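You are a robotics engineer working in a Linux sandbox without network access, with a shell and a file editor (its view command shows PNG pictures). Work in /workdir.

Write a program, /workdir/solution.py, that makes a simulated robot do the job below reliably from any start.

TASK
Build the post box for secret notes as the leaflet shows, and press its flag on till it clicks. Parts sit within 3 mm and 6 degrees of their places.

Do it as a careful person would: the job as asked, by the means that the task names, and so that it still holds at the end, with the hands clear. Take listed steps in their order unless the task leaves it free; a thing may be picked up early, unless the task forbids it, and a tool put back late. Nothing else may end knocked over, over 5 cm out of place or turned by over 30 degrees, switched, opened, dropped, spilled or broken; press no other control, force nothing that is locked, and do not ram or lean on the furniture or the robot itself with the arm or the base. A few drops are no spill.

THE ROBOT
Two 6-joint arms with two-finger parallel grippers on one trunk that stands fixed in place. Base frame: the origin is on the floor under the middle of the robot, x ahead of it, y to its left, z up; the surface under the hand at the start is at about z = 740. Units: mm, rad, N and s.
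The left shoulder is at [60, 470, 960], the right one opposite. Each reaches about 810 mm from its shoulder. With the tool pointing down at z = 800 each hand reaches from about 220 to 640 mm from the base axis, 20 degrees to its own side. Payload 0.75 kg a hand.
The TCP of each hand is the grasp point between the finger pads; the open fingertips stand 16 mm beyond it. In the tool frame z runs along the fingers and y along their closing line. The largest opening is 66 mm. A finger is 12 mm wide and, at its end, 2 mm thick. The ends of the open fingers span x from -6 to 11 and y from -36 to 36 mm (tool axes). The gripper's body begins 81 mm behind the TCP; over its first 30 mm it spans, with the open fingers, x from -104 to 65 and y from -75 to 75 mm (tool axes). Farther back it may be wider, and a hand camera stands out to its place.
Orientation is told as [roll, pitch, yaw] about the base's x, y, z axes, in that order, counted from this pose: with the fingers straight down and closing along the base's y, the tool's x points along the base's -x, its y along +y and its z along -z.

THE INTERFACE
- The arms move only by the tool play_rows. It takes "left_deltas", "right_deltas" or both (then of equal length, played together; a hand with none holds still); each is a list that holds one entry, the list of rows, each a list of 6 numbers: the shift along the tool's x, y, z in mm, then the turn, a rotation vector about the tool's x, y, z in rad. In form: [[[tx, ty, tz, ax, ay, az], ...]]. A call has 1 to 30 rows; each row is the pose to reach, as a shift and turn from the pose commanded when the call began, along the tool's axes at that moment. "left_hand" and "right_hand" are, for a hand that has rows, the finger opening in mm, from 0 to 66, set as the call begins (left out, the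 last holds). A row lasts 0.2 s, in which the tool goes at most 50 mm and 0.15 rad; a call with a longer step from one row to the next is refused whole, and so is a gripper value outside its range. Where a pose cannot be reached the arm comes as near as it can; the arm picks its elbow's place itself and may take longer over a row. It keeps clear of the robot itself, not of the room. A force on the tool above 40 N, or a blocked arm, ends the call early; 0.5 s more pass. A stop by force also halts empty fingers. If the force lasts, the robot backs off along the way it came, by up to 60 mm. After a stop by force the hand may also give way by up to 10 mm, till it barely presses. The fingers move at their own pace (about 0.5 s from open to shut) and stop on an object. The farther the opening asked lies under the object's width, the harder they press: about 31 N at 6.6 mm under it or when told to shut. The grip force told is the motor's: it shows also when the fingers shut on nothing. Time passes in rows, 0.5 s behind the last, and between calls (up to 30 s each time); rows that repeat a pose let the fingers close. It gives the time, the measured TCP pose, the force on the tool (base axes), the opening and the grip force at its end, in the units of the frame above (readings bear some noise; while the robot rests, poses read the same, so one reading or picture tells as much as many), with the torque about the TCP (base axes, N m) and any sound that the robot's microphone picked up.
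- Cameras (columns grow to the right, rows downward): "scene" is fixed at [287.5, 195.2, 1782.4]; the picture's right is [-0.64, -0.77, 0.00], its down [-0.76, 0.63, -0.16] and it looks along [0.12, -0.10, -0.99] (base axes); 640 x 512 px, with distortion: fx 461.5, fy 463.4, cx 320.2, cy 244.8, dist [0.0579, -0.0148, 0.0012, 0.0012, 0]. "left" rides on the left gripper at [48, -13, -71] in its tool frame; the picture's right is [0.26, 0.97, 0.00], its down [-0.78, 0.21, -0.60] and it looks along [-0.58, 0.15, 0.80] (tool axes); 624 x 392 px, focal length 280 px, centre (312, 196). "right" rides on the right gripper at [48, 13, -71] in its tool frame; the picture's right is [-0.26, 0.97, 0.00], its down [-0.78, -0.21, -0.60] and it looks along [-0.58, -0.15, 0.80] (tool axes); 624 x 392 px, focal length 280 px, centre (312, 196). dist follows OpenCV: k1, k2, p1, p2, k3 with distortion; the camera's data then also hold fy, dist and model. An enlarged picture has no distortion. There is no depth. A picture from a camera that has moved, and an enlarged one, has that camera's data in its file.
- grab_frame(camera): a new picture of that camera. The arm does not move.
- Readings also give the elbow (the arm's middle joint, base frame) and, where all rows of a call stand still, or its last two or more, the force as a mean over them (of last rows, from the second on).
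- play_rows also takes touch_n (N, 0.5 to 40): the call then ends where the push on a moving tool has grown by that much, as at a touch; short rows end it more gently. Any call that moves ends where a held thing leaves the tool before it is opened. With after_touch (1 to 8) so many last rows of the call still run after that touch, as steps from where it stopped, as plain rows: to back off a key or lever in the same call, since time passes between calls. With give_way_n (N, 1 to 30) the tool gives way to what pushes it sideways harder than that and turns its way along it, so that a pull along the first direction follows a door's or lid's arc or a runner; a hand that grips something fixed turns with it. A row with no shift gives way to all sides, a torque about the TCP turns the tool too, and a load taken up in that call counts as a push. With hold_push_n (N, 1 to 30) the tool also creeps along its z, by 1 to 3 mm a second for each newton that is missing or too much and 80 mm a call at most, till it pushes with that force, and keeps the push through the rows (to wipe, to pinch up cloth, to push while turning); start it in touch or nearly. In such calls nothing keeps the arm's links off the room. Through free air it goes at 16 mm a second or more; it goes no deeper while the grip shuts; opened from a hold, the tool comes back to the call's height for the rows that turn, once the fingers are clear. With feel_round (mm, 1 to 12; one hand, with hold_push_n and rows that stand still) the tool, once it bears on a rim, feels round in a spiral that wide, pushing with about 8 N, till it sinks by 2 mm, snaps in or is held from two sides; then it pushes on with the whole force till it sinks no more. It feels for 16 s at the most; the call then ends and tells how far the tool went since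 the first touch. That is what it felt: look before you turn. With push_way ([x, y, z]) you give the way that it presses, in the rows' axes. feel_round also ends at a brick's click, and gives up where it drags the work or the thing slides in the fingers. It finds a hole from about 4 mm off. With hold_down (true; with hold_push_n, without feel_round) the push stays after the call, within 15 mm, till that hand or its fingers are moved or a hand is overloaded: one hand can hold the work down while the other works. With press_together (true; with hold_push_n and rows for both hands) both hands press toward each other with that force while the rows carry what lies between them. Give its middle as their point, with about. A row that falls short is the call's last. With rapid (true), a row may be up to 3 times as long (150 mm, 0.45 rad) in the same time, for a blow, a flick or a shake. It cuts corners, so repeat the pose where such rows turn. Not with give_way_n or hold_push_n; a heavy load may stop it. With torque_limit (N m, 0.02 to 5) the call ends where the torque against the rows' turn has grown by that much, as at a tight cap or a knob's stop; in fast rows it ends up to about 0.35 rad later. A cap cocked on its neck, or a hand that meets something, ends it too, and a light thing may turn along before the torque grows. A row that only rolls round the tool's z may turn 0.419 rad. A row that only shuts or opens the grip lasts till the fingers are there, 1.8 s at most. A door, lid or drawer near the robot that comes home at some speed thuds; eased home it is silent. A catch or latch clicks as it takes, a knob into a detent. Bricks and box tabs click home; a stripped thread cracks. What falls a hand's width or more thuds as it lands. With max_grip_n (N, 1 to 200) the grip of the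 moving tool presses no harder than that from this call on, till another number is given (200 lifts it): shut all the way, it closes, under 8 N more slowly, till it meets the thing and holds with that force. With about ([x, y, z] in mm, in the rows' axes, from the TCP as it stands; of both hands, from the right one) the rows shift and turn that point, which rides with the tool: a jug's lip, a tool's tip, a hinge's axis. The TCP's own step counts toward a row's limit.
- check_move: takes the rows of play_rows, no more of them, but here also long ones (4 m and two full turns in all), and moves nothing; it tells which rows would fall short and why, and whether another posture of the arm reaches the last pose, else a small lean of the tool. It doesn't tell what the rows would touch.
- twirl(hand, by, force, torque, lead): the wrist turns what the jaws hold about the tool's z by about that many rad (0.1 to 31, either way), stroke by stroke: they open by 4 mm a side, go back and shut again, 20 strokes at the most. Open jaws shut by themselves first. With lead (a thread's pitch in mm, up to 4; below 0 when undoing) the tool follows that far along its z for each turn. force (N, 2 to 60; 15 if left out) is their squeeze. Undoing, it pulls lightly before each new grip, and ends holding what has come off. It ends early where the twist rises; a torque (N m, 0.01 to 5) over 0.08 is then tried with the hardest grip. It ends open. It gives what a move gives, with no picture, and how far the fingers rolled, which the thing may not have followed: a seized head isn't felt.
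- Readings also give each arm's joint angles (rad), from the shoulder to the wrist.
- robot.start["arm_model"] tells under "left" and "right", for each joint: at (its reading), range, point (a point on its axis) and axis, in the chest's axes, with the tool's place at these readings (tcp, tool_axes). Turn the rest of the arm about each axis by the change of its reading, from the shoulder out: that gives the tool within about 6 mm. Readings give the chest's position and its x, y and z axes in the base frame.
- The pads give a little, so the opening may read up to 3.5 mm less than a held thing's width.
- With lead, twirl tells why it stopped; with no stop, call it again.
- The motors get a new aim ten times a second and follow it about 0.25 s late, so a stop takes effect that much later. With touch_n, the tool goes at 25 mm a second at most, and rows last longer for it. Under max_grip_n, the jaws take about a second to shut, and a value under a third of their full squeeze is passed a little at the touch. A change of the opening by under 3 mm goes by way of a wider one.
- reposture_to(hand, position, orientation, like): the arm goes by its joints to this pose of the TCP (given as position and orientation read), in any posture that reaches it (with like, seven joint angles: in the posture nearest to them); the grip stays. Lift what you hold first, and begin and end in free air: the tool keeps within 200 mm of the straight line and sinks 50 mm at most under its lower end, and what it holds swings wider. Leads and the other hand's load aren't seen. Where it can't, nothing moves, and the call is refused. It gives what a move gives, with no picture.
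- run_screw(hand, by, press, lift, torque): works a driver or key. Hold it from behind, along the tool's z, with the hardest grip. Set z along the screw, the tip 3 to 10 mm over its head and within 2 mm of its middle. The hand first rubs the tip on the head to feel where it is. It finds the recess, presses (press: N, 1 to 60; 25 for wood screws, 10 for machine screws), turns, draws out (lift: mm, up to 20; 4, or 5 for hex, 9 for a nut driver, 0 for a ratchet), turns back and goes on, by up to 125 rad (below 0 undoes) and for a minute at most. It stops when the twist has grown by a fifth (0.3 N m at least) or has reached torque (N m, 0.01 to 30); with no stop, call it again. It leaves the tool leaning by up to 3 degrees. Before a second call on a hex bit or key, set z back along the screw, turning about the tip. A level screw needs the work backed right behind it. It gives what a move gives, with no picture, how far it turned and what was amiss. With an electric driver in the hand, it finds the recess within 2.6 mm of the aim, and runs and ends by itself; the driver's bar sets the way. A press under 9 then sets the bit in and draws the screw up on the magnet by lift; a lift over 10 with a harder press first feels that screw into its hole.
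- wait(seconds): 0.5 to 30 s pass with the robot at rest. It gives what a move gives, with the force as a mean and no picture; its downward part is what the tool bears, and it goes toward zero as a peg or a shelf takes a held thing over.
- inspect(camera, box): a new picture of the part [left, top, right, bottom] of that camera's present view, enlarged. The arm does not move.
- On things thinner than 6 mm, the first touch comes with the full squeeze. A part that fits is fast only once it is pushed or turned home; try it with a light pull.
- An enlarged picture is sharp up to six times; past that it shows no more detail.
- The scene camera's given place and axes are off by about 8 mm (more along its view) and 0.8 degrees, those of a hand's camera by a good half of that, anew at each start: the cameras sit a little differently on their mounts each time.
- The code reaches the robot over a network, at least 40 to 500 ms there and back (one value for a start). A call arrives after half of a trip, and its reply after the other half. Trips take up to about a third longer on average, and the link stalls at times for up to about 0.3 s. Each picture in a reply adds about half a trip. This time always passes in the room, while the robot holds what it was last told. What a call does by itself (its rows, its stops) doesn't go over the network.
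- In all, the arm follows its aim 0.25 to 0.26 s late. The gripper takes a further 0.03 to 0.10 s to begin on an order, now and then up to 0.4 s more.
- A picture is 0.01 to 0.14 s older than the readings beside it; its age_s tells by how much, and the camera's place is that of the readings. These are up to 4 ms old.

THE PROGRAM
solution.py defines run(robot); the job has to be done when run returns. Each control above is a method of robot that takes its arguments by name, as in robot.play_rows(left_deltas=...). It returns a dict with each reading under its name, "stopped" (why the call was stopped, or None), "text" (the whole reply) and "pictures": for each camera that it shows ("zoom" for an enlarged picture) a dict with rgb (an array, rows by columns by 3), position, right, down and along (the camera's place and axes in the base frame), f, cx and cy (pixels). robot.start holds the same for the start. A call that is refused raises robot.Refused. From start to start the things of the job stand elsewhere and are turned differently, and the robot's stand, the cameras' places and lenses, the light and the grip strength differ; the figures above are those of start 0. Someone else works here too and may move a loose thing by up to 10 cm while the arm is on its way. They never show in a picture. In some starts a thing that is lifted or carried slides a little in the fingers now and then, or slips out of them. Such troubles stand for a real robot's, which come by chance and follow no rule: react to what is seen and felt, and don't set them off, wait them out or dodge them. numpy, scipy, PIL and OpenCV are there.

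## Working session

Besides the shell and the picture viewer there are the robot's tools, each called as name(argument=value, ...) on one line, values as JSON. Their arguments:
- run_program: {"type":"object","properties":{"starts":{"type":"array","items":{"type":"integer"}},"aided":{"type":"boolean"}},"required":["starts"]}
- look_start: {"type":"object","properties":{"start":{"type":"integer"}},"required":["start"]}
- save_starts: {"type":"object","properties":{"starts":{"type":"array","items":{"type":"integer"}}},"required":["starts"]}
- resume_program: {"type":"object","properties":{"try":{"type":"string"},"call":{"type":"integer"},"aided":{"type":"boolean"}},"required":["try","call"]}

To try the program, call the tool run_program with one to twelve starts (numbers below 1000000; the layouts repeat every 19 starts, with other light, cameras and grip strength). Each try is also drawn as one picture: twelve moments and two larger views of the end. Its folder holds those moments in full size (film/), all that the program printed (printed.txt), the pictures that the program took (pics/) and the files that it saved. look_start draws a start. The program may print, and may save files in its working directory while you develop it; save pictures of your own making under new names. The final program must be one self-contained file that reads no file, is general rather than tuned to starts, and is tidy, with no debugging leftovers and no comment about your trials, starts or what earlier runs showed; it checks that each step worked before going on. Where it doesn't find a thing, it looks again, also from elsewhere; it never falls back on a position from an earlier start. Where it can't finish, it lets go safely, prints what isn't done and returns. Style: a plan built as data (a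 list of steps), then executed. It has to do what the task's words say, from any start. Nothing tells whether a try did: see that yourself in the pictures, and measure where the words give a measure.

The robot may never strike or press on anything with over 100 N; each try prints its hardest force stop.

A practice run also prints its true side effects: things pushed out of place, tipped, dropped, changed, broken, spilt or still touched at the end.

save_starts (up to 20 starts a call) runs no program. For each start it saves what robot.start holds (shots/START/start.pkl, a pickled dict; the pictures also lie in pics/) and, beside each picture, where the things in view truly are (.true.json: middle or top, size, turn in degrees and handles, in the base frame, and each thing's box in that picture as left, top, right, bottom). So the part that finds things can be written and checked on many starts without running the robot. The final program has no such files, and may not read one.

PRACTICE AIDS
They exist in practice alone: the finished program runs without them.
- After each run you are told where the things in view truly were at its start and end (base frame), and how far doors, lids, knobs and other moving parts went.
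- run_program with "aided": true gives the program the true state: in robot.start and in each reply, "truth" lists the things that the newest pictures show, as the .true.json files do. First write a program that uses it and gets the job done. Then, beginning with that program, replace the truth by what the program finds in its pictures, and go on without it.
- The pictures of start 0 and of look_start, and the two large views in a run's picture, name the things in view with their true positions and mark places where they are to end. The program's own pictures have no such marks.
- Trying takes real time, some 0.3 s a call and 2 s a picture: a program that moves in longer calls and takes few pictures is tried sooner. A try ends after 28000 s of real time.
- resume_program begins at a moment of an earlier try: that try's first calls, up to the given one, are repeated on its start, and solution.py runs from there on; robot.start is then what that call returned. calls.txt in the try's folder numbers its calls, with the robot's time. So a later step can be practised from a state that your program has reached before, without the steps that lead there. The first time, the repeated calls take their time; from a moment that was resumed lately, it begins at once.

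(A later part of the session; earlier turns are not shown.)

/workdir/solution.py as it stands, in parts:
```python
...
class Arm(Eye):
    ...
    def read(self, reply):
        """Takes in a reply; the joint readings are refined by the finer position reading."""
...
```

View /workdir/a.png

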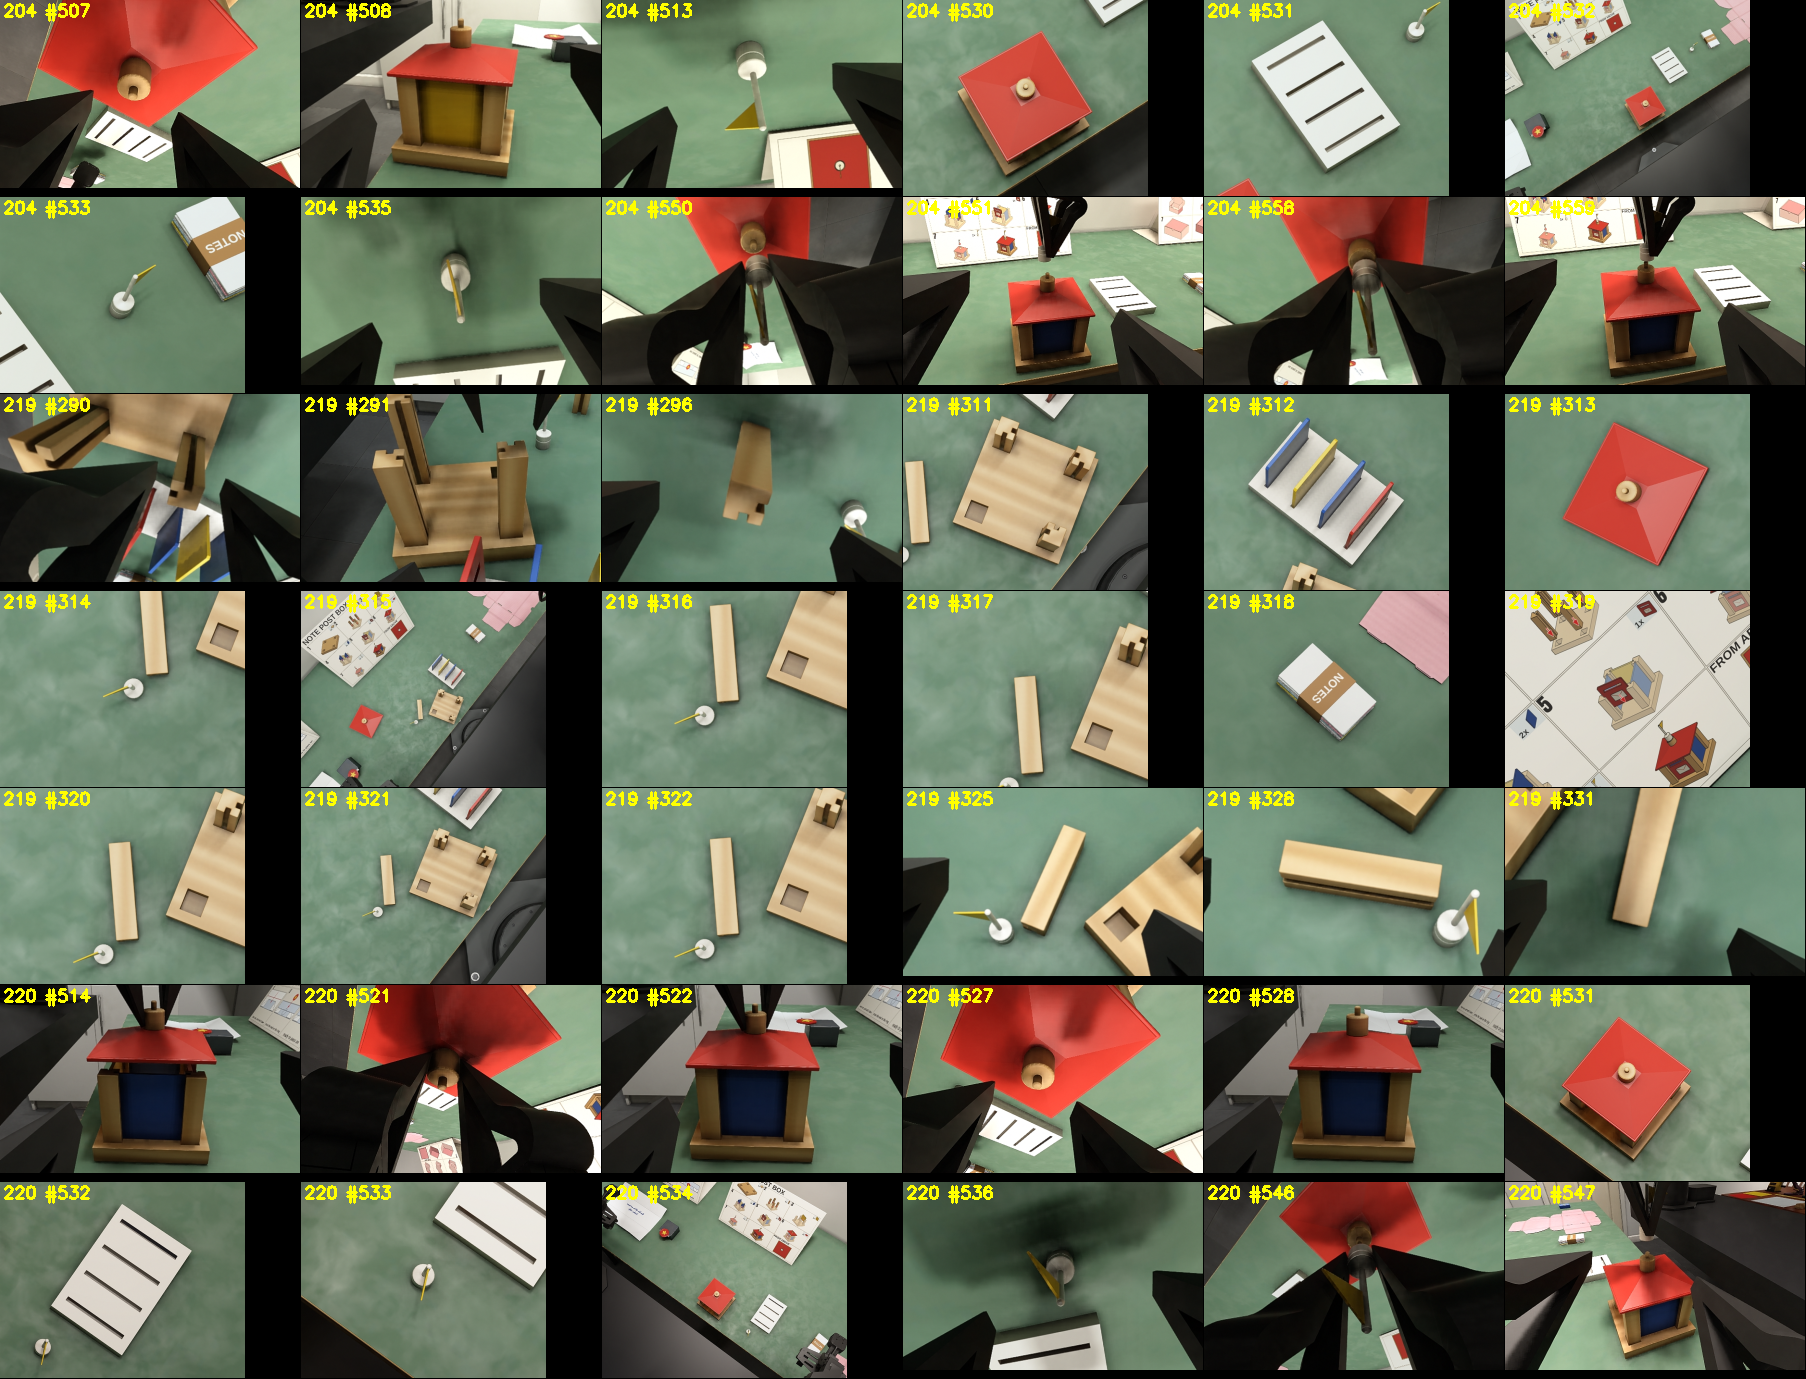

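```bash
cd /workdir; cmp solution.py dev/final_048.py && echo "unchanged since the tries"; python -c "import ast;ast.parse(open('solution.py').read())" && echo parses; grep -n "print(" solution.py; grep -n -i -E "\bopen\(|imread|imwrite|np\.load|pickle|truth|trial|debug|todo|start [0-9]|sleep" solution.py; echo "--- comments"; grep -n "#" solution.py | cut -c1-170
```

```text
unchanged since the tries
parses
1103:def footprint(body):
1248:            gap = gaps(places, 62, self.clutter if thing is None else footprint(thing))
1302:        outlines = [footprint(thing) for thing in self.standing if thing is not part] + [self.clutter]
1303:        outlines += [footprint(Body("base", frame))[::3] for frame in path[::2]]
2186:            print(f"{title}: {trouble}")
2197:            print("Not done:", "; ".join(title for title, _, _ in PLAN[number:]))
2199:    print("The post box is built.")
--- comments
25:DOWNWARD = np.diag([-1.0, 1.0, -1.0])  # tool axes at orientation [0, 0, 0]
33:# ---------------------------------------------------------------- geometry
135:# ---------------------------------------------------------------- the parts
137:# Dull is what white and yellow become in deep shade; painted is red, blue or yellow.
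139:ON_EDGE = np.array([[0, 0, 1.0], [1, 0, 0], [0, 1, 0]])  # stands a drawn outline up in the y-z plane
228:# Each part's origin is the middle of its underside.
333:        self.holder, self.seat = None, None  # the base or rack that it sits in, and its pose on that
334:        self.seen, self.home = False, False  # home: it has been seen to sit right in the box
376:# ---------------------------------------------------------------- seeing
485:        self.doubtful = np.any(hands, 0) if hands else np.ones(shows.sum(), bool)  # the robot may be in front
697:# ---------------------------------------------------------------- the arms
700:REACH = 596.0  # how far the wrist may go from the shoulder
717:        self.sag = np.array([0, 22, 11, 0, 0, 0]) / 1000  # how far each joint rests from its command
718:        self.play_of = np.array([5, 14, 9, 2.5, 2, 4]) / 1000  # and how far friction holds it back
721:        self.seen_mount = self.mount  # the camera's mount as the last close look showed it
722:        self.way_back = []  # the frames by which it leaves a place close to the other hand
724:    # kinematics
778:    # motion
876:    # seeing
887:    # travel
959:# ---------------------------------------------------------------- where parts go and how they are held
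967:# The seats on the base, whose front is its -x side. Each is a list of the poses that are equally good.
975:# How far a part sinks from where it first enters its seat.
978:FOOT = {"post": (10, 10), "roof": (39, 39), "flag": (3, 3), **dict.fromkeys(WALLS, (2, 33))}  # half of what enters
979:HOVER = 22.0  # the slow descent begins this far above the entry
980:HANDY, OUT_OF_REACH = 1.5, 6.0  # costs: up to the first all is easy, from the second on it can't be done
981:STANDOFF, RETREAT = 70.0, 55.0  # how far back the hand is before it grips a part, and after it lets go
982:CLEAR = TABLE + 125  # a part that is lifted this high is out of the box
1030:# How a part may lie on the table, and the grasps with which it is stood up again.
1038:END_FOR_END = pose((0, 0, POST_HEIGHT), np.array([[0, 1, 0], [1, 0, 0], [0, 0, -1.0]]))  # leaves a post as it is
1039:WORKSITE = np.array([330.0, 0.0])  # where both arms work best
1116:# ---------------------------------------------------------------- the table
1134:        self.clutter = np.zeros((0, 2))  # spots that aren't bare table, besides the things
1135:        self.edge = 0.0  # where the table begins
1370:# ---------------------------------------------------------------- finding things
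1373:# How each thing looks from afar: its colour, half its width, its middle's height, and the turn that looks the same.
1376:ENOUGH = {"base": 0.6, "rack": 0.5, "roof": 0.6, "post": 0.63, "flag": 0.58}  # share of its edges that must be seen
1377:LOOSE = (20, 20, 15), (0.2, 0.2, 0.3)  # the spreads of a fallen part's pose
1725:# ---------------------------------------------------------------- the job
1727:# How a part may slip between the pads: shifts along the tool's axes and a swing about the closing line.
1730:WOBBLE = {"roof": (0.03, 0.08, 0.05), "flag": (0.008, 0.08, 0.02)}  # round things may also turn in the fingers
1746:    # picking up and putting down
1895:    # putting in
2129:    # when things go wrong
2156:# ---------------------------------------------------------------- the plan
```

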